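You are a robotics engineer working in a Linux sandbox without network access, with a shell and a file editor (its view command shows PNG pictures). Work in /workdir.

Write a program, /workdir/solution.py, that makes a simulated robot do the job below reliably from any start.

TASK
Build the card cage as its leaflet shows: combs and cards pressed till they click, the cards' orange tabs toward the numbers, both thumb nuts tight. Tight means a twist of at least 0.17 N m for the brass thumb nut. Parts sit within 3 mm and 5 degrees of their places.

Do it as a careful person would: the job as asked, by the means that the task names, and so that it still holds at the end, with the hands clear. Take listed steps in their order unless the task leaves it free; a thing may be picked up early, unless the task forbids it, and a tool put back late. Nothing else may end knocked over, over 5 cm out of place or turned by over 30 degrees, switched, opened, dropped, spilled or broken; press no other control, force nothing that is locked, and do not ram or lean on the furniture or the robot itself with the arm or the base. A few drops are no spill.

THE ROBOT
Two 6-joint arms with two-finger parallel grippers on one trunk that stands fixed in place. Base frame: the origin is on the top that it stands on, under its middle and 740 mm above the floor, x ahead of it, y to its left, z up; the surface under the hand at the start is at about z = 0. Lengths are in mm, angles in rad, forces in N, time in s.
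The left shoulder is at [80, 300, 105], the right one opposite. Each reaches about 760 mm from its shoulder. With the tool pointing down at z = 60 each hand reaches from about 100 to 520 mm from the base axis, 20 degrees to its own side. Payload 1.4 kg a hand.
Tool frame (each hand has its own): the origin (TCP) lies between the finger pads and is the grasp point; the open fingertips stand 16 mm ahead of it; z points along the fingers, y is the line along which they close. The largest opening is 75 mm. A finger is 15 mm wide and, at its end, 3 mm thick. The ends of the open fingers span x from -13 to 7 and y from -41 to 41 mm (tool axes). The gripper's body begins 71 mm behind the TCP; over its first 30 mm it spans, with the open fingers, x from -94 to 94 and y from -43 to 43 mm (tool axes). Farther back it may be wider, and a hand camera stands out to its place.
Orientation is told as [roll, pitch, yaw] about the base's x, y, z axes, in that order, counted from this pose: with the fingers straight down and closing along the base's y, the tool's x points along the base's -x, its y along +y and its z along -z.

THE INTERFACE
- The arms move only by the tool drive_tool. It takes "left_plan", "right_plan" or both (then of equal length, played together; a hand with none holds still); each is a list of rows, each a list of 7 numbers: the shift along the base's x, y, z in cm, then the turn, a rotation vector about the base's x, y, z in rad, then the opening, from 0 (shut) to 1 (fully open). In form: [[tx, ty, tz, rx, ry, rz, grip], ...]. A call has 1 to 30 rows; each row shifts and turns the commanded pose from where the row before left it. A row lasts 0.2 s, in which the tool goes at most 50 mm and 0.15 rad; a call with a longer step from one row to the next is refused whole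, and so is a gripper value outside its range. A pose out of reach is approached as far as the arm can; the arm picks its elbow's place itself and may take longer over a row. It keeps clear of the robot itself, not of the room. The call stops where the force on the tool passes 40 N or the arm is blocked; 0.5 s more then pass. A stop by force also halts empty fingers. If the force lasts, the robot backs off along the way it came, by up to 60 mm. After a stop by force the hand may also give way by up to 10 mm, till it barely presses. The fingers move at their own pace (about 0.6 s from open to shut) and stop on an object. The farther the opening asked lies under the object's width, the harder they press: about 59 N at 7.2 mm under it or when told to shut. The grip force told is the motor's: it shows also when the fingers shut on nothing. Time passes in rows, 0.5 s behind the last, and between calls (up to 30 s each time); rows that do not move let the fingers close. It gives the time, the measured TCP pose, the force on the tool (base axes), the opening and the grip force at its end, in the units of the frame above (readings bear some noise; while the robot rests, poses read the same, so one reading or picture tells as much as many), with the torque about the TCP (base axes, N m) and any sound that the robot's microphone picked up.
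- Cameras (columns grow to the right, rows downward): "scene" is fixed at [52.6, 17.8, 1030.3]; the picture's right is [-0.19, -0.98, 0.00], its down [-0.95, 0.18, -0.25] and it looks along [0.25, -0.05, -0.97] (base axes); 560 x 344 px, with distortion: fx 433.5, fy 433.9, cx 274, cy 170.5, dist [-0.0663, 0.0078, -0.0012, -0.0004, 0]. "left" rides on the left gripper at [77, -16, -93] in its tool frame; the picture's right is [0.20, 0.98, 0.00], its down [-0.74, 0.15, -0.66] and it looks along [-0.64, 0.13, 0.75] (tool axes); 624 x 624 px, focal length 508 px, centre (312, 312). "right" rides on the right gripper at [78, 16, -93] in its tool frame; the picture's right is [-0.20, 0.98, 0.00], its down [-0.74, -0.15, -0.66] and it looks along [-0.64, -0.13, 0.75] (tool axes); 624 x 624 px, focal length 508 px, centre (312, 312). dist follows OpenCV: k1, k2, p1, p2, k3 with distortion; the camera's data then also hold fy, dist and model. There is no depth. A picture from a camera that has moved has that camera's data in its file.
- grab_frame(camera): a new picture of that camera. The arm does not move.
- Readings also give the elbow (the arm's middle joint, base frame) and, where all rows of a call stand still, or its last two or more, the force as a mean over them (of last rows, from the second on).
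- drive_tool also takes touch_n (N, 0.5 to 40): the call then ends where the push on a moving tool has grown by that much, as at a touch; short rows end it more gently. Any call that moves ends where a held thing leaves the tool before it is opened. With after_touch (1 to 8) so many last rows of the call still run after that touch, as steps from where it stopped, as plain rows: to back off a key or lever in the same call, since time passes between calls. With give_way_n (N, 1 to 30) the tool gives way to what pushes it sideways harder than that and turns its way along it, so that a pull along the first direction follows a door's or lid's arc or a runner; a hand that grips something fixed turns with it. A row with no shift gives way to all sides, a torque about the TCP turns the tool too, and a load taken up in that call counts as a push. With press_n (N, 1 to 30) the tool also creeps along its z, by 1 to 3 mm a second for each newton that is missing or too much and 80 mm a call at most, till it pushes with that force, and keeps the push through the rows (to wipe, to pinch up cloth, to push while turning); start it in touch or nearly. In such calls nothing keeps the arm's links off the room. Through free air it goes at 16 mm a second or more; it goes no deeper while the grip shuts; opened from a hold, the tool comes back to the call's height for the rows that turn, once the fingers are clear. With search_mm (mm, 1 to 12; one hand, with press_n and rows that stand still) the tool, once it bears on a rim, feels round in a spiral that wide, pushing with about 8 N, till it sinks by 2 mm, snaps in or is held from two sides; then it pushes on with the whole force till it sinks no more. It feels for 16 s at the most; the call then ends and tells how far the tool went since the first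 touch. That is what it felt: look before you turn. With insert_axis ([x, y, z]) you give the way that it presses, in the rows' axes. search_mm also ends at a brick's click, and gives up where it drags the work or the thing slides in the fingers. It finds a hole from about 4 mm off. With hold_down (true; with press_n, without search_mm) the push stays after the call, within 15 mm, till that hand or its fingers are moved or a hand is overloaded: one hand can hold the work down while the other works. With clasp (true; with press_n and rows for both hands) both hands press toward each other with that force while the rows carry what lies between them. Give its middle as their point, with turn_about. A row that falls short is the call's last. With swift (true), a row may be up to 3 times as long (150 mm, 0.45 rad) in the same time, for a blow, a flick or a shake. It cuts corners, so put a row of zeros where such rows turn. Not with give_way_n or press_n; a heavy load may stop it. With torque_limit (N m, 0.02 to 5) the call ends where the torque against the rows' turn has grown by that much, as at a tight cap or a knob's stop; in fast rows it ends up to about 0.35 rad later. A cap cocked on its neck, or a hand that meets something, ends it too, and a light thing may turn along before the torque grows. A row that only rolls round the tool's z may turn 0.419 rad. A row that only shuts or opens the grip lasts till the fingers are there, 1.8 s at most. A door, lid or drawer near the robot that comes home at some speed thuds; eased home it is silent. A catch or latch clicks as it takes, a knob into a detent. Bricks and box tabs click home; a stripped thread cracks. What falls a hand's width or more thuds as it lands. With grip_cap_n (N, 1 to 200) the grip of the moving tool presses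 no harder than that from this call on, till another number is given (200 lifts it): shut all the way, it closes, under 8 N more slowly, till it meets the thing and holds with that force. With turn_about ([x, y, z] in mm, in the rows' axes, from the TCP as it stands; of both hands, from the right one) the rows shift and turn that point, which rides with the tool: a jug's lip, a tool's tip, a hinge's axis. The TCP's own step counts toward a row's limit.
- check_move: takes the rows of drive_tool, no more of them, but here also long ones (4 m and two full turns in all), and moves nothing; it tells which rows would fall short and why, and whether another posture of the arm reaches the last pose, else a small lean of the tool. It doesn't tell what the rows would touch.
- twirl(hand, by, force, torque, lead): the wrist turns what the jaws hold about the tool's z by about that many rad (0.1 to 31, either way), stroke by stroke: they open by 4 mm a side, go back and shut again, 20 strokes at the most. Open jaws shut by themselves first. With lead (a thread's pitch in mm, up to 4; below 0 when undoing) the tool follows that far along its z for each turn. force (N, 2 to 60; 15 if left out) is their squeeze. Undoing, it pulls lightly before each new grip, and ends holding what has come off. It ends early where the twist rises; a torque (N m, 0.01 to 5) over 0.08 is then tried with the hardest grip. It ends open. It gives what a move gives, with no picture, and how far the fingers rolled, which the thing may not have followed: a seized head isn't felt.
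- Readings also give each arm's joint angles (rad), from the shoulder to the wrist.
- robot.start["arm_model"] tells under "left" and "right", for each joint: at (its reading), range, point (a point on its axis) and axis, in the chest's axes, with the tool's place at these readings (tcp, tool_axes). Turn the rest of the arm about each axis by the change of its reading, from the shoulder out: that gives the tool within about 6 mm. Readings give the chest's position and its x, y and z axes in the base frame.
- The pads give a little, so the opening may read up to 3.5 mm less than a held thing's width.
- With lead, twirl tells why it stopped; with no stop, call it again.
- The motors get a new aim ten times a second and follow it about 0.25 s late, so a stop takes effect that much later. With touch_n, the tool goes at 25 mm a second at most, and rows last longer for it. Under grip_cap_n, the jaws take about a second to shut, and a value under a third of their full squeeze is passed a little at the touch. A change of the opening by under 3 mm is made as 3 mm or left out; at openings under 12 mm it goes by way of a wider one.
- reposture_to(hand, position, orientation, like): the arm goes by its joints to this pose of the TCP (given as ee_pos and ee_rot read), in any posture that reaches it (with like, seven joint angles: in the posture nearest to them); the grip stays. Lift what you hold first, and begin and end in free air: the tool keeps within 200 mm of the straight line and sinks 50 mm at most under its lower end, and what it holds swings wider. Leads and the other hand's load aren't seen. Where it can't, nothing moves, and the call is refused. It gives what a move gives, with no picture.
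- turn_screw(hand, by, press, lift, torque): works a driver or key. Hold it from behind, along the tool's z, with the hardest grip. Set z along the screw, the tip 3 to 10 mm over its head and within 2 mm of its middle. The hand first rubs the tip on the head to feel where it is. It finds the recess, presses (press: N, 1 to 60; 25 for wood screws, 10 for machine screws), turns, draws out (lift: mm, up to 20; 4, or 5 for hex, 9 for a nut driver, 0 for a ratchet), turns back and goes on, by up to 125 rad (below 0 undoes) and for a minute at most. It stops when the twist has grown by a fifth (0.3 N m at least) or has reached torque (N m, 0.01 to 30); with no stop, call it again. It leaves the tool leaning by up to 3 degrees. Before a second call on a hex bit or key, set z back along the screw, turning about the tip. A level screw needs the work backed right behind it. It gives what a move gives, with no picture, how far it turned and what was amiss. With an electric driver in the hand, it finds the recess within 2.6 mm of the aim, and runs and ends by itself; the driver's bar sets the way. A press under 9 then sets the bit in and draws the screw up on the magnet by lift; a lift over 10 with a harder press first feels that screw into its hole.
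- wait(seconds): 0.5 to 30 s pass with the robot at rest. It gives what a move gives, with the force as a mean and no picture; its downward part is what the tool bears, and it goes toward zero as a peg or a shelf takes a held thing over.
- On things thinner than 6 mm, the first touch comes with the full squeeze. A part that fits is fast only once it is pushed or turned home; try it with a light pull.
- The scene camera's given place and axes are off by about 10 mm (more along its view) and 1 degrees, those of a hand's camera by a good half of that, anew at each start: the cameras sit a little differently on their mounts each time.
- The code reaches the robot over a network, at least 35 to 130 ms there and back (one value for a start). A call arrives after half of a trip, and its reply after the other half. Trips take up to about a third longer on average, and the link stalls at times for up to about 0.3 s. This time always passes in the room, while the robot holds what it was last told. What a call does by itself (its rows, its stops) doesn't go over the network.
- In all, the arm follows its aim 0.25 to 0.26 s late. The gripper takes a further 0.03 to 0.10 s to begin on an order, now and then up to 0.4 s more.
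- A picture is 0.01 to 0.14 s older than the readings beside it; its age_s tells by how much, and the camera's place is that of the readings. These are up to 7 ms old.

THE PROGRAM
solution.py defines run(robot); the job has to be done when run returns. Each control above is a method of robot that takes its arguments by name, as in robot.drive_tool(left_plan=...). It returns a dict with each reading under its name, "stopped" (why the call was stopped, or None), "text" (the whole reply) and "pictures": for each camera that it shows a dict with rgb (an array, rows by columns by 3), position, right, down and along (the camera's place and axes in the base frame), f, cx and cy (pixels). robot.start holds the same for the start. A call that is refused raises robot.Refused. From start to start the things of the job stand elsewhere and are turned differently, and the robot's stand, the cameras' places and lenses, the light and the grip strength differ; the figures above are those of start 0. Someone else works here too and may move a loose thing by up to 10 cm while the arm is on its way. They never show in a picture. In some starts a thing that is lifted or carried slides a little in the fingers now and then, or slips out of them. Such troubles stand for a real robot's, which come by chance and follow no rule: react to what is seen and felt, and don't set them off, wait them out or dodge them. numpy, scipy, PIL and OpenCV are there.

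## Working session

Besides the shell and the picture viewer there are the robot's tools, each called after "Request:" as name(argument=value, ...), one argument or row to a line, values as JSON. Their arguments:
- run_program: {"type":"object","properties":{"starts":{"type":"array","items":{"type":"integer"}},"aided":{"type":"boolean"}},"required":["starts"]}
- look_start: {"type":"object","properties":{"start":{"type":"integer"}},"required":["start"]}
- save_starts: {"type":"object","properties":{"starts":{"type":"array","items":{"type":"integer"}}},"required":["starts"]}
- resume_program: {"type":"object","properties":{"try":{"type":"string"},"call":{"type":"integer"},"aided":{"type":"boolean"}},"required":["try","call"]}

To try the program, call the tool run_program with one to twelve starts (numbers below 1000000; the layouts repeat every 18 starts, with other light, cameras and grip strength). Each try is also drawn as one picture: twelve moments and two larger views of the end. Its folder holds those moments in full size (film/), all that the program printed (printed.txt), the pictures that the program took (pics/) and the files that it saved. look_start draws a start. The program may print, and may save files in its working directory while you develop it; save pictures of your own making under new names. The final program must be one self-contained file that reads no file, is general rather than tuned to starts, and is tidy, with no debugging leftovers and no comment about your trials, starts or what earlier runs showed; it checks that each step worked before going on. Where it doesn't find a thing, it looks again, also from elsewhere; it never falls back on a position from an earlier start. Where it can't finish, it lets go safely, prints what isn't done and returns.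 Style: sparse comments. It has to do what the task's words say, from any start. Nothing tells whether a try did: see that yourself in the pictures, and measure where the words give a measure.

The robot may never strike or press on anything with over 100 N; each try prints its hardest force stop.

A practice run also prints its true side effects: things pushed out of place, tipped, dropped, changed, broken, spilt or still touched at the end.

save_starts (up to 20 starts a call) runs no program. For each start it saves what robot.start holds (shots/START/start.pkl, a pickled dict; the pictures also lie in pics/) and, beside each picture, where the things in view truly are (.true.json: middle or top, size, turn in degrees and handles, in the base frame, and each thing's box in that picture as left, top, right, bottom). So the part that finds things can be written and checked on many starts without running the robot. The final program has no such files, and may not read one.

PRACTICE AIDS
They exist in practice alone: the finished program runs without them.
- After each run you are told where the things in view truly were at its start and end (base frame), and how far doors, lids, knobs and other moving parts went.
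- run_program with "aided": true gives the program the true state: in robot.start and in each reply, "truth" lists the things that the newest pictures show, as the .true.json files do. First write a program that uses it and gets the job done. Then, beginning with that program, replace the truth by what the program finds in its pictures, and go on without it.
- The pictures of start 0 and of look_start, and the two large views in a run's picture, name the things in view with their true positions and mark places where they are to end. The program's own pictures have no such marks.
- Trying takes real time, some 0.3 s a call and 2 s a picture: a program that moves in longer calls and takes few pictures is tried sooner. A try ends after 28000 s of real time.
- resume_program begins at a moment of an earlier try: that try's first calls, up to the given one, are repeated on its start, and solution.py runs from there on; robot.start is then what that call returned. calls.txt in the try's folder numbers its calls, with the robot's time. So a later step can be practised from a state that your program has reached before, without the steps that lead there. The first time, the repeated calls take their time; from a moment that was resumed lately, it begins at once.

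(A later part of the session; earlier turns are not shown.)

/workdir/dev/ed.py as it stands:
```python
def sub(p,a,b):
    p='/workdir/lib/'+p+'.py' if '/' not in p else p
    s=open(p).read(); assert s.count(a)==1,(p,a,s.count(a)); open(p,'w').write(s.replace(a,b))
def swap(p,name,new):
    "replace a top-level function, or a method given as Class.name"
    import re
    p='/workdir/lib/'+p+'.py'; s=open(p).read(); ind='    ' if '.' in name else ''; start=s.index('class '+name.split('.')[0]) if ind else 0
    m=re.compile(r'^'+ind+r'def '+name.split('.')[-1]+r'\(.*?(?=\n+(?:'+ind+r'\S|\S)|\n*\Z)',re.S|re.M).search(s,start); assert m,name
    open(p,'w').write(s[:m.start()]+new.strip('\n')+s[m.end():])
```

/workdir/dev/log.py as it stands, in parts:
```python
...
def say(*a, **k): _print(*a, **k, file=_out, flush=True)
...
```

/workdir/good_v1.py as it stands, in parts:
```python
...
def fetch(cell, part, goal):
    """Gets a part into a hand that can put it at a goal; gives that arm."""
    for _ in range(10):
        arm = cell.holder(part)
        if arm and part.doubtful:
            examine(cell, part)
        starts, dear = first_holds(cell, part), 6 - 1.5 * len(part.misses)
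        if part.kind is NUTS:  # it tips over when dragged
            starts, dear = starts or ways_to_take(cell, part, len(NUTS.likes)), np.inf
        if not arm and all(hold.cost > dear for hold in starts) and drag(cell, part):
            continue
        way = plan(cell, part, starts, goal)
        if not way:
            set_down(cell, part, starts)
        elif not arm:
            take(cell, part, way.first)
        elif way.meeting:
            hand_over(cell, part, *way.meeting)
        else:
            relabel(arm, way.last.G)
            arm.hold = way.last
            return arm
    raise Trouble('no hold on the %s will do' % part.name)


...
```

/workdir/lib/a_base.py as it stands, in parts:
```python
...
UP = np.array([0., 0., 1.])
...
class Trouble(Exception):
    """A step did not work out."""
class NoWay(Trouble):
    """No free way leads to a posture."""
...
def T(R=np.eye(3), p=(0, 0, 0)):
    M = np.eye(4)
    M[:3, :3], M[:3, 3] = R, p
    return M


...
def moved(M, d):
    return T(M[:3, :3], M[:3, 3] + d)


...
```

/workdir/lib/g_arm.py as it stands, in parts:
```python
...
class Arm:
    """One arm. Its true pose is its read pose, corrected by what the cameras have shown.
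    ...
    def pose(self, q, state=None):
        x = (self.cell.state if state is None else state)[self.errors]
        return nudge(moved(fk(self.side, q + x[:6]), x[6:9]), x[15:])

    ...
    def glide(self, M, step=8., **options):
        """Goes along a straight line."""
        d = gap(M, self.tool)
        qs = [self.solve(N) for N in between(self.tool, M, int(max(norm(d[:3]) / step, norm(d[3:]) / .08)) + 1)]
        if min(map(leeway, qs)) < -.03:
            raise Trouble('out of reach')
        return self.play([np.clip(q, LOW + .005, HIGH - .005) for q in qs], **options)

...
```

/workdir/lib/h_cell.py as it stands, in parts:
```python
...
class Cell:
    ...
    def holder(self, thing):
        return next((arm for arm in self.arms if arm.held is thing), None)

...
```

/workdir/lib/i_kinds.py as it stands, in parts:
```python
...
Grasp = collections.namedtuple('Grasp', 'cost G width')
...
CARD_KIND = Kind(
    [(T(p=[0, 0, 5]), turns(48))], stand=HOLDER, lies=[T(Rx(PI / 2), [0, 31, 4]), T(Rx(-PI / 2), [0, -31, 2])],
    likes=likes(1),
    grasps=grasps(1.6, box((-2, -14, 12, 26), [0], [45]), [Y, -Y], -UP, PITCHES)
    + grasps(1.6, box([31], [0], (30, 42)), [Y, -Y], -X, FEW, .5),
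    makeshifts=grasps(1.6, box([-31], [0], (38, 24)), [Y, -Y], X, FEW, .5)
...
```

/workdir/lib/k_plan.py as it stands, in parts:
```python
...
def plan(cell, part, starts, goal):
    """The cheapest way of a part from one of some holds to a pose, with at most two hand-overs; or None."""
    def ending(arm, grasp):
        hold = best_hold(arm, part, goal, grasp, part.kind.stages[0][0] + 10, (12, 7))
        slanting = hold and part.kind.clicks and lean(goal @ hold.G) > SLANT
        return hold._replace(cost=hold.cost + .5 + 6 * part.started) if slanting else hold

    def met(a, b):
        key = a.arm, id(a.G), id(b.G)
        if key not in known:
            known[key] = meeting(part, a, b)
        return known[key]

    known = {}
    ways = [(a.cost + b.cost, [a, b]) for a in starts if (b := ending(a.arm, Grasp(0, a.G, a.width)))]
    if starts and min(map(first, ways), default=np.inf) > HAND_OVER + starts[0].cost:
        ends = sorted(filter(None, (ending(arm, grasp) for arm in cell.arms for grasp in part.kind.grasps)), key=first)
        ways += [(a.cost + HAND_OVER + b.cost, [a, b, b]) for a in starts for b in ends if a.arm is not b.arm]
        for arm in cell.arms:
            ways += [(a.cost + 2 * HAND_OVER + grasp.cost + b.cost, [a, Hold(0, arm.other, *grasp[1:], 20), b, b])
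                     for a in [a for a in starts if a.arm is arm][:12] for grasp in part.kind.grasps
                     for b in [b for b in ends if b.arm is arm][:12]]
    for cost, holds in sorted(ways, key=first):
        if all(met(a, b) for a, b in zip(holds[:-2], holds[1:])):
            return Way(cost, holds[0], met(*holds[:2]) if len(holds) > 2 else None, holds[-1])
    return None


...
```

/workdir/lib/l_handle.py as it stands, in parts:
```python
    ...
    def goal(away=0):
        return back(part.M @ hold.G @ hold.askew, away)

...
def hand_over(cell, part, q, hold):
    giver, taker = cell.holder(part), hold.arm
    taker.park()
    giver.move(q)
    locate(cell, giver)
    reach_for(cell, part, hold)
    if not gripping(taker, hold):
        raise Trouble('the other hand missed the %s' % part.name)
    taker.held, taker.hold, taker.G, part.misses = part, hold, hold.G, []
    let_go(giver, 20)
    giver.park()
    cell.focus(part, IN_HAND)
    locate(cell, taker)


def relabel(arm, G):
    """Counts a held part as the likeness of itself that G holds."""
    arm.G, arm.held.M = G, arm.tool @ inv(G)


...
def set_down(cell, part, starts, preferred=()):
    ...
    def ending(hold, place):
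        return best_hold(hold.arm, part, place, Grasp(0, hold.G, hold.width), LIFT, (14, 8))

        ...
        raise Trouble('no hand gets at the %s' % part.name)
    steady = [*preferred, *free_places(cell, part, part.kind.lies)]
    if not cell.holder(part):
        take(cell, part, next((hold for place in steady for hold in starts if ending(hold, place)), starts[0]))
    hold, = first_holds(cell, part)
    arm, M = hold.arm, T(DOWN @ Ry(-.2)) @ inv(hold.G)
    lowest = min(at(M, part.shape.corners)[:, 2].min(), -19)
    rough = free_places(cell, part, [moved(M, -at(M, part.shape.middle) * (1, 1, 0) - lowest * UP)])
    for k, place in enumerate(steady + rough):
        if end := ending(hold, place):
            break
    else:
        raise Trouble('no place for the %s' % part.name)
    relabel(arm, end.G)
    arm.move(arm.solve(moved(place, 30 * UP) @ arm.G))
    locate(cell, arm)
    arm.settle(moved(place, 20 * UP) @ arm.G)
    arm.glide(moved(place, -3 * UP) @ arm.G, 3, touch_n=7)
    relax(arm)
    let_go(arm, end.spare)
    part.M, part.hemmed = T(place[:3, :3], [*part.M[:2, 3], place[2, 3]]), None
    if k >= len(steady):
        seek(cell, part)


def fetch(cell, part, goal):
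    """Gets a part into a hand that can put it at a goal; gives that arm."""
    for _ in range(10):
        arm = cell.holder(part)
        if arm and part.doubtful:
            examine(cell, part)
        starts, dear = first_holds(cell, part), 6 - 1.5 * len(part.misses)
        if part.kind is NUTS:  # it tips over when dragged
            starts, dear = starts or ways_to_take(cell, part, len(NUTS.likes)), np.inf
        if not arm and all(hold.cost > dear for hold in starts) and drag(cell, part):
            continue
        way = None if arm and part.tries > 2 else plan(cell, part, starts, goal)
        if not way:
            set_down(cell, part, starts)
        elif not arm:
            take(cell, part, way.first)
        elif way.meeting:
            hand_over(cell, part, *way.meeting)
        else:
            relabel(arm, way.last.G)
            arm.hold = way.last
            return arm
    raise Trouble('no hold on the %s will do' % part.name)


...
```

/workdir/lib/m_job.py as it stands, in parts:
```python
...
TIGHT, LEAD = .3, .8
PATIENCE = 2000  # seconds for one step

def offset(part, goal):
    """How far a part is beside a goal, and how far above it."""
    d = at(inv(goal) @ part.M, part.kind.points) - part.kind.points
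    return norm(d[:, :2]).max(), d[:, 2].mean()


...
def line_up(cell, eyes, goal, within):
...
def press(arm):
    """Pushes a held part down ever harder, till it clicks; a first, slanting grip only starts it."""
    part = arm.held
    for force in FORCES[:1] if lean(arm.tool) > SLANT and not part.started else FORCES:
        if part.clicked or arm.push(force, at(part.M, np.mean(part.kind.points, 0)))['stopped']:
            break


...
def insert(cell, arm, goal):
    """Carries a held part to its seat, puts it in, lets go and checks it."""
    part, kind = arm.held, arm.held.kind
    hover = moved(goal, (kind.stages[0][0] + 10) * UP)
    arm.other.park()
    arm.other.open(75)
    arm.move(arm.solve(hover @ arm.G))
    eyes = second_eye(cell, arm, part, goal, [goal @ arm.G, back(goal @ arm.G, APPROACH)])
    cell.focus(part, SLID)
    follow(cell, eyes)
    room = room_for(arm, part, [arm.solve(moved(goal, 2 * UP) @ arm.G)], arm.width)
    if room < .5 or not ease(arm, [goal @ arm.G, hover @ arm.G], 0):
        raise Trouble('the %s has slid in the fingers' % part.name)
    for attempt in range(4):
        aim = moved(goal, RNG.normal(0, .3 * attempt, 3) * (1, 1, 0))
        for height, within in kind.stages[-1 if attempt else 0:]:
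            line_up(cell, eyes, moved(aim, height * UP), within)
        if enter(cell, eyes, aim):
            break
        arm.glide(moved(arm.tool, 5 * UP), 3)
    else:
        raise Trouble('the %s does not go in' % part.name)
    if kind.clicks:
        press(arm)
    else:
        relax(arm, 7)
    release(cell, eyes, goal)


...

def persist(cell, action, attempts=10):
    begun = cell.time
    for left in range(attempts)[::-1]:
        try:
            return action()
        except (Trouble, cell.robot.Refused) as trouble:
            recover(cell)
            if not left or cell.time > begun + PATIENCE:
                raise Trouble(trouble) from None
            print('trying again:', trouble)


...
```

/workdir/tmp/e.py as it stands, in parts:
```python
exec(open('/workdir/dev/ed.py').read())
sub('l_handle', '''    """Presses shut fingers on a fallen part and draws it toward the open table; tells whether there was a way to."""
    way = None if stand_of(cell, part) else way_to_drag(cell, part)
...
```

```bash
cd /workdir && cp -r lib bak_lib_0730 && python3 - <<'E'
import sys; sys.path.insert(0,'dev')
from ed import *
sub('m_job',"""        if enter(cell, eyes, aim):
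            break
        arm.glide(moved(arm.tool, 5 * UP), 3)
    else:
        raise Trouble('the %s does not go in' % part.name)
    if kind.clicks:
        press(arm)
""","""        inside = enter(cell, eyes, aim)
        beside, above = offset(part, goal)
        upheld = kind is CARD_KIND and beside < 6 and above < 12  # the combs keep it upright for a new grip
        if inside or upheld and attempt == 3:
            break
        arm.glide(moved(arm.tool, 5 * UP), 3)
    else:
        raise Trouble('the %s does not go in' % part.name)
    if inside and kind.clicks:
        press(arm)
""")
sub('m_job',"PATIENCE = 2000","PATIENCE = 3000")
sub('m_job',"attempts=10","attempts=20")
sub('k_plan',"""    known = {}
    ways = [(a.cost + b.cost, [a, b]) for a in starts if (b := ending(a.arm, Grasp(0, a.G, a.width)))]
""","""    known, futile = {}, cell.holder(part) and part.tries > 2
    ways = [(a.cost + b.cost, [a, b]) for a in starts if not futile and (b := ending(a.arm, Grasp(0, a.G, a.width)))]
""")
sub('l_handle',"        way = None if arm and part.tries > 2 else plan(cell, part, starts, goal)\n","        way = plan(cell, part, starts, goal)\n")
sub('l_handle',"    taker.held, taker.hold, taker.G, part.misses = part, hold, hold.G, []\n","    taker.held, taker.hold, taker.G, part.misses, part.tries = part, hold, hold.G, [], 0\n")
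sub('l_handle',"""    for k, place in enumerate(steady + rough):
        if end := ending(hold, place):
            break
    else:
        raise Trouble('no place for the %s' % part.name)
    relabel(arm, end.G)
""","""    options = [(end.cost + k ** .5 / 2 + 6 * (k >= len(steady)), k, place, end)
               for k, place in enumerate(steady + rough) if (end := ending(hold, place))]
    if not options:
        raise Trouble('no place for the %s' % part.name)
    _, k, place, end = min(options, key=first)
    part.misses.append((arm, place @ end.G))
    relabel(arm, end.G)
""")
sub('l_handle',"    part.M, part.hemmed = T(place[:3, :3], [*part.M[:2, 3], place[2, 3]]), None\n","    part.M, part.hemmed, part.misses = T(place[:3, :3], [*part.M[:2, 3], place[2, 3]]), None, []\n")
E
cat > dev/force.py <<'E'
# forces the failure paths (practice only)
_enter2, _insert2, _plan2, _move2 = enter, insert, plan, Arm.move
def enter(cell, eyes, goal):
    part = cell.part
    if part.name == 'red card' and not part.started:
        bad = moved(goal, 3.5 * goal[:3, 0]); line_up(cell, eyes, moved(bad, 10 * UP), 1.); _enter2(cell, eyes, bad)
        say('FORCED miss', offset(part, goal)); return False
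    return _enter2(cell, eyes, goal)
def insert(cell, arm, goal):
    part = arm.held; part.forced = getattr(part, 'forced', 0) + 1
    if part.name == 'black card' and part.forced <= 3:
        say('FORCED slid', part.tries); raise Trouble('forced')
    _insert2(cell, arm, goal)
def plan(cell, part, starts, goal):
    if part.name == 'green card' and cell.holder(part) and getattr(part, 'downs', 0) < 2:
        part.downs = getattr(part, 'downs', 0) + 1; return None
    return _plan2(cell, part, starts, goal)
def move(self, goal):
    if sys._getframe(1).f_code.co_name == 'set_down':
        part = self.held; part.refused = getattr(part, 'refused', 0) + 1
        say('SETDOWN', part.name, self.side, self.pose(goal)[:3, 3].round(), goal, 'cpu %.0f' % time.process_time())
        if part.refused == 1: raise NoWay('forced no way')
    _move2(self, goal)
Arm.move = move
_step2 = do_step
def do_step(cell, parts, k):
    if k > 4: raise Trouble('enough')
    _step2(cell, parts, k)
E
LIMIT=1300 ./mk dev/log.py dev/force.py && awk 'length>120' lib/*.py | wc -l; diff -r bak_lib_0730 lib
```

```text
0
diff -r bak_lib_0730/k_plan.py lib/k_plan.py
275,276c275,276
<     known = {}
<     ways = [(a.cost + b.cost, [a, b]) for a in starts if (b := ending(a.arm, Grasp(0, a.G, a.width)))]
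---
>     known, futile = {}, cell.holder(part) and part.tries > 2
>     ways = [(a.cost + b.cost, [a, b]) for a in starts if not futile and (b := ending(a.arm, Grasp(0, a.G, a.width)))]
diff -r bak_lib_0730/l_handle.py lib/l_handle.py
238c238
<     taker.held, taker.hold, taker.G, part.misses = part, hold, hold.G, []
---
>     taker.held, taker.hold, taker.G, part.misses, part.tries = part, hold, hold.G, [], 0
274,277c274,276
<     for k, place in enumerate(steady + rough):
<         if end := ending(hold, place):
<             break
<     else:
---
>     options = [(end.cost + k ** .5 / 2 + 6 * (k >= len(steady)), k, place, end)
>                for k, place in enumerate(steady + rough) if (end := ending(hold, place))]
>     if not options:
278a278,279
>     _, k, place, end = min(options, key=first)
>     part.misses.append((arm, place @ end.G))
286c287
<     part.M, part.hemmed = T(place[:3, :3], [*part.M[:2, 3], place[2, 3]]), None
---
>     part.M, part.hemmed, part.misses = T(place[:3, :3], [*part.M[:2, 3], place[2, 3]]), None, []
302c303
<         way = None if arm and part.tries > 2 else plan(cell, part, starts, goal)
---
>         way = plan(cell, part, starts, goal)
diff -r bak_lib_0730/m_job.py lib/m_job.py
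5c5
< PATIENCE = 2000  # seconds for one step
---
> PATIENCE = 3000  # seconds for one step
109c109,112
<         if enter(cell, eyes, aim):
---
>         inside = enter(cell, eyes, aim)
>         beside, above = offset(part, goal)
>         upheld = kind is CARD_KIND and beside < 6 and above < 12  # the combs keep it upright for a new grip
>         if inside or upheld and attempt == 3:
114c117
<     if kind.clicks:
---
>     if inside and kind.clicks:
186c189
< def persist(cell, action, attempts=10):
---
> def persist(cell, action, attempts=20):
```

Request:
run_program(
  starts=[211,172],
  aided=true,
)

```text
start 211: the program did not end by itself; ended at 1042 s after 628 calls; force stops 0; side effects: none; picture: runs/066_start211/film.png
truly, at the start (base frame, mm): spacer pillar middle [303.0, -220.0, 38.0], turned -90.0 degrees; spacer pillar middle [303.0, -275.0, 38.0], turned -90.0 degrees; locking bar middle [219.0, -49.0, 13.0], turned -88.0 degrees; guide comb middle [409.0, 272.0, 6.0], turned 12.0 degrees; guide comb middle [85.0, -46.0, 6.0], turned 90.0 degrees; power card middle [418.0, -341.0, 37.0], turned -90.0 degrees; processor card middle [418.0, 129.0, 37.0], turned -90.0 degrees; memory card middle [418.0, 219.0, 37.0], turned -90.0 degrees; memory card middle [418.0, -251.0, 37.0], turned -90.0 degrees; video card middle [288.0, 139.0, 37.0], turned -90.0 degrees; sound card middle [418.0, 174.0, 37.0], turned -90.0 degrees; port card middle [418.0, -296.0, 37.0], turned -90.0 degrees; brass thumb nut middle [171.0, -217.0, 7.0], turned -165.0 degrees; brass thumb nut middle [268.0, -101.0, 7.0], turned -74.0 degrees; scrap tray middle [398.0, 365.0, 11.0], turned -90.0 degrees; steel thumb nut middle [374.0, 524.0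, 76.0], turned -90.0 degrees
truly, at the end (base frame, mm): spacer pillar middle [303.0, -220.0, 38.0], turned -90.0 degrees; spacer pillar middle [303.0, -275.0, 38.0], turned -90.0 degrees; locking bar middle [219.0, -49.0, 13.0], turned -88.0 degrees; guide comb middle [377.0, -60.0, 30.0], turned -90.0 degrees; guide comb middle [459.0, -60.0, 30.0], turned 90.0 degrees; power card middle [418.0, 23.0, 49.0], turned -90.0 degrees; processor card middle [319.0, -66.0, 2.0], turned 6.0 degrees; memory card middle [418.0, 219.0, 37.0], turned -90.0 degrees; memory card middle [418.0, -251.0, 37.0], turned -90.0 degrees; video card middle [288.0, 139.0, 37.0], turned -90.0 degrees; sound card middle [418.0, 174.0, 37.0], turned -90.0 degrees; port card middle [418.0, -296.0, 37.0], turned -90.0 degrees; brass thumb nut middle [171.0, -217.0, 7.0], turned -165.0 degrees; brass thumb nut middle [268.0, -101.0, 7.0], turned -74.0 degrees; scrap tray middle [398.0, 365.0, 11.0], turned -90.0 degrees; steel thumb nut middle [374.0, 524.0, 76.0], turned -90.0 degrees
trying again: the red card does not line up
trying again: the red card is not home yet
trying again: forced
trying again: forced
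trying again: forced
trying again: the other hand does not see the black card
trying again: the other hand does not see the black card
trying again: stopped on the way: stopped in row 8 (left hand): the held thing left the tool; the commanded pose is now the measured one

start 172: the program ran to its end; ended at 1045 s after 581 calls; force stops 1, the hardest at 45 N; side effects: none; picture: runs/066_start172/film.png
truly, at the start (base frame, mm): spacer pillar middle [303.0, -320.0, 38.0], turned -90.0 degrees; spacer pillar middle [303.0, -375.0, 38.0], turned -90.0 degrees; locking bar middle [218.0, -152.0, 13.0], turned -90.0 degrees; guide comb middle [339.0, -167.0, 18.0], turned -94.0 degrees; guide comb middle [278.0, -155.0, 18.0], turned -101.0 degrees; power card middle [418.0, -441.0, 37.0], turned -90.0 degrees; processor card middle [418.0, 29.0, 37.0], turned -90.0 degrees; memory card middle [418.0, 119.0, 37.0], turned -90.0 degrees; memory card middle [418.0, -351.0, 37.0], turned -90.0 degrees; video card middle [288.0, 39.0, 37.0], turned -90.0 degrees; sound card middle [418.0, 74.0, 37.0], turned -90.0 degrees; port card middle [418.0, -396.0, 37.0], turned -90.0 degrees; brass thumb nut middle [234.0, -360.0, 7.0], turned 48.0 degrees; brass thumb nut middle [121.0, -239.0, 7.0], turned -49.0 degrees; scrap tray middle [398.0, 265.0, 11.0], turned -90.0 degrees; steel thumb nut middle [374.0, 424.0, 76.0], turned -90.0 degrees
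truly, at the end (base frame, mm): spacer pillar middle [303.0, -320.0, 38.0], turned -90.0 degrees; spacer pillar middle [303.0, -375.0, 38.0], turned -90.0 degrees; locking bar middle [218.0, -152.0, 13.0], turned -90.0 degrees; guide comb middle [377.0, -160.0, 30.0], turned -90.0 degrees; guide comb middle [459.0, -160.0, 30.0], turned -90.0 degrees; power card middle [418.0, -77.0, 49.0], turned -90.0 degrees; processor card middle [418.0, -105.0, 49.0], turned -90.0 degrees; memory card middle [418.0, 119.0, 37.0], turned -90.0 degrees; memory card middle [418.0, -133.0, 49.0], turned -90.0 degrees; video card middle [288.0, 39.0, 37.0], turned -90.0 degrees; sound card middle [418.0, 74.0, 37.0], turned -90.0 degrees; port card middle [418.0, -396.0, 37.0], turned -90.0 degrees; brass thumb nut middle [234.0, -360.0, 7.0], turned 48.0 degrees; brass thumb nut middle [121.0, -239.0, 7.0], turned -49.0 degrees; steel thumb nut middle [374.0, 424.0, 76.0], turned -90.0 degrees; cooling fan middle [374.0, 480.0, 62.0], turned -90.0 degrees
trying again: the red card is not home yet
trying again: forced
solution.py:2503: RuntimeWarning: invalid value encountered in arccos
  share, N = _refine(shape, M, *a, **k); say('    refine', name_of(shape), at(N, shape.middle).round(), 'tilt %.0f share %.2f' % (np.degrees(np.arccos(N[2, 2])), share)); return share, N
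trying again: forced
trying again: forced
trying again: forced no way
Stopped: enough. Not done: green card, blue card, yellow card, white card, pillar, pillar, bar, nut, nut.
```

```bash
cd /workdir && ls runs | tail -4 && W=170 dev/lg 066_start211 'CHECKPOINT 1 ' | grep -v "^  pic\|^    push" | head -150
```

```text
065_start210
065_start211
066_start172
066_start211
CHECKPOINT 1 call 253 time 524.6
real time 579 cpu 140
> take [253] t=525 real=579 red card [ 421. -343.   37.] r 0.3 G[-7  0 62] z[ 0.3  0.  -0.9] sp24
      truth power card [418.0, -341.0, 37.0] -90.0 1
< take widths [75.0, 0.6] [ 423.3 -341.6   70.6]
      truth power card [420.0, -341.0, 73.0] -90.0 1
> insert [268] t=545 real=597 right 
> enter [293] t=578 real=650  
   [294] right drive_tool ["touch 6 [2.1 2.3 3.5]
< enter widths [75.0, 0.6] [423.8  23.8  54.7]
      truth power card [422.0, 23.0, 55.0] -90.0 0
FORCED miss (np.float64(3.0292921660706433), np.float64(5.676575448720327))
> enter [307] t=592 real=674  
   [308] right drive_tool ["touch 5 [-1.9 -2.2 -0.5]
< enter widths [75.0, 0.6] [424.3  24.1  55.6]
      truth power card [422.0, 23.0, 56.0] -90.0 0
FORCED miss (np.float64(3.365391769220232), np.float64(6.61060813351678))
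> enter [330] t=611 real=709  
   [331] right drive_tool ["touch 5 [-2.5 -1.6 -1.1]
< enter widths [75.0, 0.6] [424.5  24.3  55.9]
      truth power card [423.0, 23.0, 56.0] -90.0 0
FORCED miss (np.float64(4.1972060192173535), np.float64(6.867911469134288))
< insert TROUBLE the red card does not line up
< insert widths [75.0, 0.8] [422.1  24.2  59. ]
      truth power card [420.0, 23.0, 59.0] -90.0 0
PRINT trying again: the red card does not line up
> examine [376] t=648 real=769 red card [415.  -6.  78.]
  HUNT red card views 131 134 patch 186.0 -183.0 344.0 -25.0 -> 0.91 [ 268. -104.  199.] tilt 14 truth {} cpu 5
> insert [386] t=671 real=812 right 
> enter [408] t=706 real=855  
   [409] right drive_tool ["touch 6 [-1.6 -1.3 -0.6]
< enter widths [75.0, 0.6] [423.5  23.8  55.1]
      truth power card [421.0, 23.0, 56.0] -90.0 1
FORCED miss (np.float64(2.864290888746671), np.float64(6.124330095125066))
> enter [423] t=720 real=879  
   [424] right drive_tool ["touch 5 [2.2 2.2 3.2]
< enter widths [75.0, 0.6] [424.7  24.3  54.8]
      truth power card [422.0, 23.0, 55.0] -90.0 1
FORCED miss (np.float64(3.4402676663639875), np.float64(5.765240039937321))
> enter [439] t=735 real=906  
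   [440] right drive_tool ["touch 4 [-1.5 -2.  -1.8]
   [446] right drive_tool ["touch 3 [-1.3 -1.1 -1. ]
< enter widths [75.0, 0.6] [425.   24.6  55.6]
      truth power card [423.0, 23.0, 56.0] -90.0 0
FORCED miss (np.float64(4.216719335013499), np.float64(6.617290251245574))
> enter [471] t=763 real=958  
   [472] right drive_tool ["touch 4 [-1.2 -0.2 -1.5]
< enter widths [75.0, 0.6] [423.5  24.7  55.3]
      truth power card [421.0, 23.0, 56.0] -90.0 0
FORCED miss (np.float64(3.9961966103928557), np.float64(6.295680969293219))
< insert widths [75.0, 13.7] [418.2  23.   48.2]
      truth power card [414.0, 22.0, 54.0] -90.0 10
PRINT trying again: the red card is not home yet
> take [481] t=777 real=980 red card [418.  23.  48.] l 0.4 G[-7  0 62] z[ 0.3  0.  -0.9] sp24
      truth power card [414.0, 23.0, 54.0] -90.0 10
< take widths [0.6, 13.7] [417.2  24.5  90.6]
      truth power card [414.0, 23.0, 93.0] -89.0 10
> insert [494] t=798 real=1000 left 
> enter [510] t=816 real=1028  
   [511] left drive_tool ["touch 6 [-1.3  0.9 -1.1]
< enter widths [0.6, 75.0] [421.6  24.4  53.3]
      truth power card [419.0, 23.0, 54.0] -90.0 1
   [515] left drive_tool ['heard: snap'] [ 1.7 -1.1 15.6]
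< insert widths [13.7, 75.0] [420.8  23.9  48.2]
      truth power card [418.0, 23.0, 49.0] -90.0 0
CHECKPOINT 2 call 521 time 829.2
real time 1045 cpu 209
> take [521] t=829 real=1045 black card [420. 130.  36.] l 0.3 G[-7  0 62] z[ 0.3  0.  -0.9] sp24
      truth processor card [418.0, 129.0, 37.0] -90.0 1
< take widths [0.6, 75.0] [422.7 129.1  72.1]
      truth processor card [420.0, 128.0, 74.0] -90.0 1
FORCED slid 1
PRINT trying again: forced
> examine [539] t=853 real=1066 black card [423. 129.  72.]
  HUNT black card views 188 191 patch 184.0 30.0 342.0 188.0 -> 0.91 [263. 111. 196.] tilt 11 truth {} cpu 5
FORCED slid 2
PRINT trying again: forced
> examine [548] t=867 real=1096 black card [263. 108. 193.]
  HUNT black card views 193 196 patch 185.0 28.0 343.0 186.0 -> 0.93 [264. 109. 195.] tilt 11 truth {} cpu 4
FORCED slid 3
PRINT trying again: forced
> examine [558] t=892 real=1131 black card [264. 108. 191.]
  HUNT black card views 198 201 patch 186.0 29.0 344.0 187.0 -> 0.92 [265. 110. 195.] tilt 11 truth {} cpu 4
> hand_over [568] t=917 real=1166 black card [266. 108. 191.]  r 0.0 G[48  0 33] z[-1.   0.  -0.2] sp20
      truth processor card [301.0, -23.0, 206.0] -142.0 63
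< hand_over TROUBLE the other hand does not see the black card
< hand_over widths [0.6, 22.1] [307.8 -22.9 208.8]
      truth processor card [301.0, -23.0, 206.0] -142.0 63
PRINT trying again: the other hand does not see the black card
> examine [582] t=947 real=1195 black card [308. -23. 209.]
  HUNT black card views 206 209 patch 187.0 28.0 345.0 186.0 -> 0.91 [265. 108. 197.] tilt 12 truth {} cpu 5
> hand_over [593] t=969 real=1235 black card [266. 107. 194.]  r 0.0 G[48  0 33] z[-1.   0.  -0.2] sp20
      truth processor card [300.0, -21.0, 205.0] -142.0 63
< hand_over TROUBLE the other hand does not see the black card
< hand_over widths [0.6, 21.0] [306.2 -21.6 207.4]
      truth processor card [300.0, -21.0, 205.0] -142.0 63
PRINT trying again: the other hand does not see the black card
> examine [607] t=995 real=1259 black card [306. -22. 207.]
   [610] left drive_tool ['heard: thud', 'stopped in row 8 (left hand): the held thing left the tool; the commanded pose is now the measured one'] [-0.5  0.4 -0.2]
< examine TROUBLE stopped on the way: stopped in row 8 (left hand): the held thing left the tool; the commanded pose is now the measured one
> lose [610] t=1002 real=1265 black card [299.  74. 187.]
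< lose TROUBLE the black card is not where it was
PRINT trying again: stopped on the way: stopped in row 8 (left hand): the held thing left the tool; the commanded pose is now the measured one
> seek [610] t=1002 real=1265 black card [299.  74. 187.]
  HUNT black card views 214 219 patch 175.0 -50.0 423.0 198.0 -> 0.88 [322. -66.   3.] tilt 89 truth {(319.0, -66.0, 2.0): 89} cpu 5
```

```bash
cd /workdir && W=170 dev/lg 066_start172 'CHECKPOINT 1 ' | grep -v "^  pic\|^    push" | head -170
```

```text
CHECKPOINT 1 call 196 time 444.9
real time 470 cpu 122
> take [196] t=445 real=470 red card [ 422. -450.   36.] r 0.3 G[-7  0 62] z[ 0.3  0.  -0.9] sp24
      truth power card [418.0, -441.0, 37.0] -90.0 1
< take widths [75.0, 0.7] [ 421.  -450.3   73. ]
      truth power card [418.0, -441.0, 74.0] -90.0 1
> insert [212] t=466 real=489 right 
> enter [230] t=488 real=520  
   [231] right drive_tool ["touch 5 [-0.7 -0.1  1.2]
< enter widths [75.0, 0.7] [433.8 -84.7  54.2]
      truth power card [422.0, -77.0, 55.0] -90.0 1
FORCED miss (np.float64(4.04968197582574), np.float64(5.127261943314396))
> enter [249] t=501 real=542  
   [250] right drive_tool ["touch 5 [-2.2 -0.1 -1.1]
   [256] right drive_tool ["touch 4 [-1.6 -1.6 -0.2]
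   [262] right drive_tool ["touch 3 [-1.4 -0.7 -0.5]
< enter widths [75.0, 0.7] [433.7 -84.5  54.4]
      truth power card [421.0, -77.0, 55.0] -90.0 0
FORCED miss (np.float64(3.9847493185664304), np.float64(5.40017328580664))
> enter [276] t=520 real=574  
   [277] right drive_tool ["touch 6 [-2.  -1.4 -0.7]
< enter widths [75.0, 0.7] [433.  -84.2  54.4]
      truth power card [421.0, -77.0, 55.0] -90.0 0
FORCED miss (np.float64(3.641755114915765), np.float64(5.392675337651361))
> enter [290] t=530 real=592  
   [291] right drive_tool ["touch 6 [-2.1 -0.8 -0.4]
< enter widths [75.0, 0.7] [433.2 -84.5  55.2]
      truth power card [421.0, -77.0, 56.0] -90.0 0
FORCED miss (np.float64(2.6351386135158013), np.float64(6.183602309143551))
< insert widths [75.0, 13.7] [428.2 -84.9  48.4]
      truth power card [414.0, -77.0, 54.0] -90.0 9
PRINT trying again: the red card is not home yet
> take [300] t=540 real=607 red card [428. -85.  48.] r 0.3 G[-7  0 62] z[ 0.3  0.  -0.9] sp24
      truth power card [414.0, -77.0, 54.0] -90.0 9
< take widths [75.0, 0.7] [426.2 -85.2  88.2]
      truth power card [415.0, -77.0, 94.0] -91.0 9
> insert [314] t=559 real=626 right 
> enter [327] t=575 real=650  
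   [328] right drive_tool ["touch 5 [-3.3 -1.7 -0.8]
< enter widths [75.0, 0.7] [429.8 -84.7  52.9]
      truth power card [418.0, -77.0, 54.0] -90.0 1
   [332] right drive_tool ['heard: snap'] [ 2.7  1.9 14.5]
< insert widths [75.0, 13.7] [429.4 -84.9  47.9]
      truth power card [418.0, -77.0, 49.0] -90.0 1
CHECKPOINT 2 call 339 time 589.4
real time 670 cpu 139
> take [339] t=589 real=670 black card [433.  21.  36.] r 0.4 G[-7  0 62] z[ 0.3  0.  -0.9] sp24
      truth processor card [418.0, 30.0, 37.0] -90.0 2
   [352] right drive_tool ['stopped in row 4 (right hand): the force on the tool passed its limit at 45 N (the readings are from after the stop); the commanded pose is no
< take widths [75.0, 1.2] [432.1  21.3  38.4]
      truth processor card [419.0, 30.0, 38.0] -90.0 3
FORCED slid 1
   [354] right drive_tool ["touch 4 [ 3.6 -1.1  0.3]
   [355] right drive_tool ["touch 5 [ 4.  -0.3  1.7]
   [356] right drive_tool ["touch 5 [2.  0.3 0.5]
   [357] right drive_tool ["touch 5 [ 3.5 -0.1  0.5]
   [358] right drive_tool ["touch 5 [ 3.5  0.6 -1.1]
   [359] right drive_tool ["touch 5 [ 1.5 -3.3 -0.5]
PRINT trying again: forced
> examine [359] t=619 real=698 black card [431.  22.  40.]
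  HUNT black card views 128 131 patch 196.0 -187.0 354.0 -29.0 -> 0.89 [ 275. -108.  202.] tilt 17 truth {} cpu 4
FORCED slid 2
PRINT trying again: forced
> examine [368] t=634 real=728 black card [ 276. -107.  201.]
  HUNT black card views 133 136 patch 199.0 -182.0 357.0 -24.0 -> 0.73 [ 277. -105.  205.] tilt 17 truth {} cpu 10
FORCED slid 3
PRINT trying again: forced
> examine [378] t=664 real=778 black card [ 278. -103.  205.]
  HUNT black card views 138 141 patch 196.0 -183.0 354.0 -25.0 -> 0.88 [ 274. -104.  204.] tilt 16 truth {} cpu 5
> hand_over [388] t=692 real=814 black card [ 275. -104.  203.]  l 0.0 G[48  0 33] z[-1.   0.  -0.2] sp20
      truth processor card [287.0, -3.0, 132.0] -44.0 49
< hand_over widths [0.7, 21.7] [300.8  -7.4 130.6]
      truth processor card [287.0, -3.0, 131.0] -44.0 49
> hand_over [405] t=729 real=853 black card [301.  -7. 131.]  r 0.5 G[-5  0 62] z[ 0.2  0.  -1. ] sp20
      truth processor card [255.0, 92.0, 133.0] -13.0 37
< hand_over widths [21.6, 0.7] [271.5  89.5 133. ]
      truth processor card [255.0, 92.0, 133.0] -13.0 36
> insert [423] t=754 real=886 right 
> enter [440] t=780 real=928  
   [441] right drive_tool ["touch 6 [-2.1 -1.1 -1.2]
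< enter widths [74.6, 0.7] [ 429.1 -112.6   52.9]
      truth processor card [418.0, -105.0, 54.0] -90.0 0
   [445] right drive_tool ['heard: snap'] [ 1.1  1.9 12.6]
< insert widths [74.6, 13.7] [ 429.4 -112.2   47.8]
      truth processor card [418.0, -105.0, 49.0] -90.0 1
CHECKPOINT 3 call 453 time 799.0
real time 952 cpu 186
> take [453] t=799 real=953 green card [ 424. -360.   36.] r 0.3 G[-7  0 62] z[ 0.3  0.  -0.9] sp24
      truth memory card [418.0, -351.0, 37.0] -90.0 1
< take widths [74.6, 0.7] [ 424.9 -358.6   73.3]
      truth memory card [419.0, -351.0, 75.0] -90.0 1
> set_down [466] t=820 real=972 green card [ 425. -359.   73.] 
SETDOWN green card right [ 299. -104.   96.] [ 0.73  0.11  0.23  1.1   0.17 -0.82] cpu 190
< set_down TROUBLE forced no way
< set_down widths [74.6, 0.7] [ 424.9 -358.6   73.3]
      truth memory card [419.0, -351.0, 75.0] -90.0 1
PRINT trying again: forced no way
> examine [466] t=820 real=973 green card [ 425. -359.   73.]
  HUNT green card views 164 167 patch 196.0 -185.0 354.0 -27.0 -> 0.88 [ 275. -106.  206.] tilt 15 truth {} cpu 10
> set_down [475] t=839 real=1017 green card [ 276. -106.  205.] 
SETDOWN green card right [ 299. -184.   96.] [ 0.5  -0.05  0.4   1.14  0.2  -1.05] cpu 205
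> seek [484] t=866 real=1039 green card [ 303. -179.   35.]
  HUNT green card views 170 175 patch 179.0 -303.0 427.0 -55.0 -> 0.88 [ 327. -189.    3.] tilt 89 truth {(318.0, -183.0, 3.0): 90} cpu 6
  HUNT green card views 170 178 patch 233.0 -283.0 421.0 -95.0 -> 0.91 [ 327. -189.    3.] tilt 90 truth {(318.0, -183.0, 3.0): 90} cpu 7
> take [505] t=914 real=1092 green card [ 327. -189.    3.] l 1.8 G[38 18 35] z[-0.3 -0.9  0. ] sp8
   [520] left drive_tool ["touch 6 [-0.5  1.4 -0.6]
      truth memory card [319.0, -184.0, 3.0] 154.0 90
< take widths [55.1, 74.8] [ 321.5 -176.3   30.7]
      truth memory card [312.0, -172.0, 30.0] 123.0 91
> examine [526] t=950 real=1118 green card [ 321. -176.   31.]
  HUNT green card views 182 185 patch 205.0 -16.0 363.0 142.0 -> 0.94 [286.  63. 239.] tilt 92 truth {} cpu 4
> hand_over [535] t=971 real=1151 green card [284.  63. 238.]  r 0.6 G[-17   0  62] z[ 0.2  0.  -1. ] sp20
      truth memory card [265.0, -13.0, 138.0] -13.0 36
< hand_over widths [75.0, 0.7] [277.5 -15.8 138.1]
      truth memory card [265.0, -13.0, 138.0] -14.0 36
> insert [552] t=1005 real=1184 right 
> enter [568] t=1024 real=1212  
   [569] right drive_tool ["touch 6 [-1.6 -1.2 -1.2]
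< enter widths [75.0, 0.7] [ 428.9 -140.5   52.8]
      truth memory card [418.0, -133.0, 54.0] -90.0 0
   [573] right drive_tool ['heard: snap'] [ 4.1  0.2 15.1]
< insert widths [75.0, 13.7] [ 428.9 -140.6   47.7]
      truth memory card [418.0, -133.0, 49.0] -90.0 0
CHECKPOINT 4 call 579 time 1037.1
real time 1227 cpu 235
PRINT Stopped: enough. Not done: green card, blue card, yellow card, white card, pillar, pillar, bar, nut, nut.
real time 1232 cpu 236
```

```bash
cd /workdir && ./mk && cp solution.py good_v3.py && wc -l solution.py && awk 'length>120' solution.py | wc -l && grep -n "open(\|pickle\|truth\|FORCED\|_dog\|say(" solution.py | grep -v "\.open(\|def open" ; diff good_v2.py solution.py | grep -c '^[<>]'
```

```text
2431 solution.py
0
30
```

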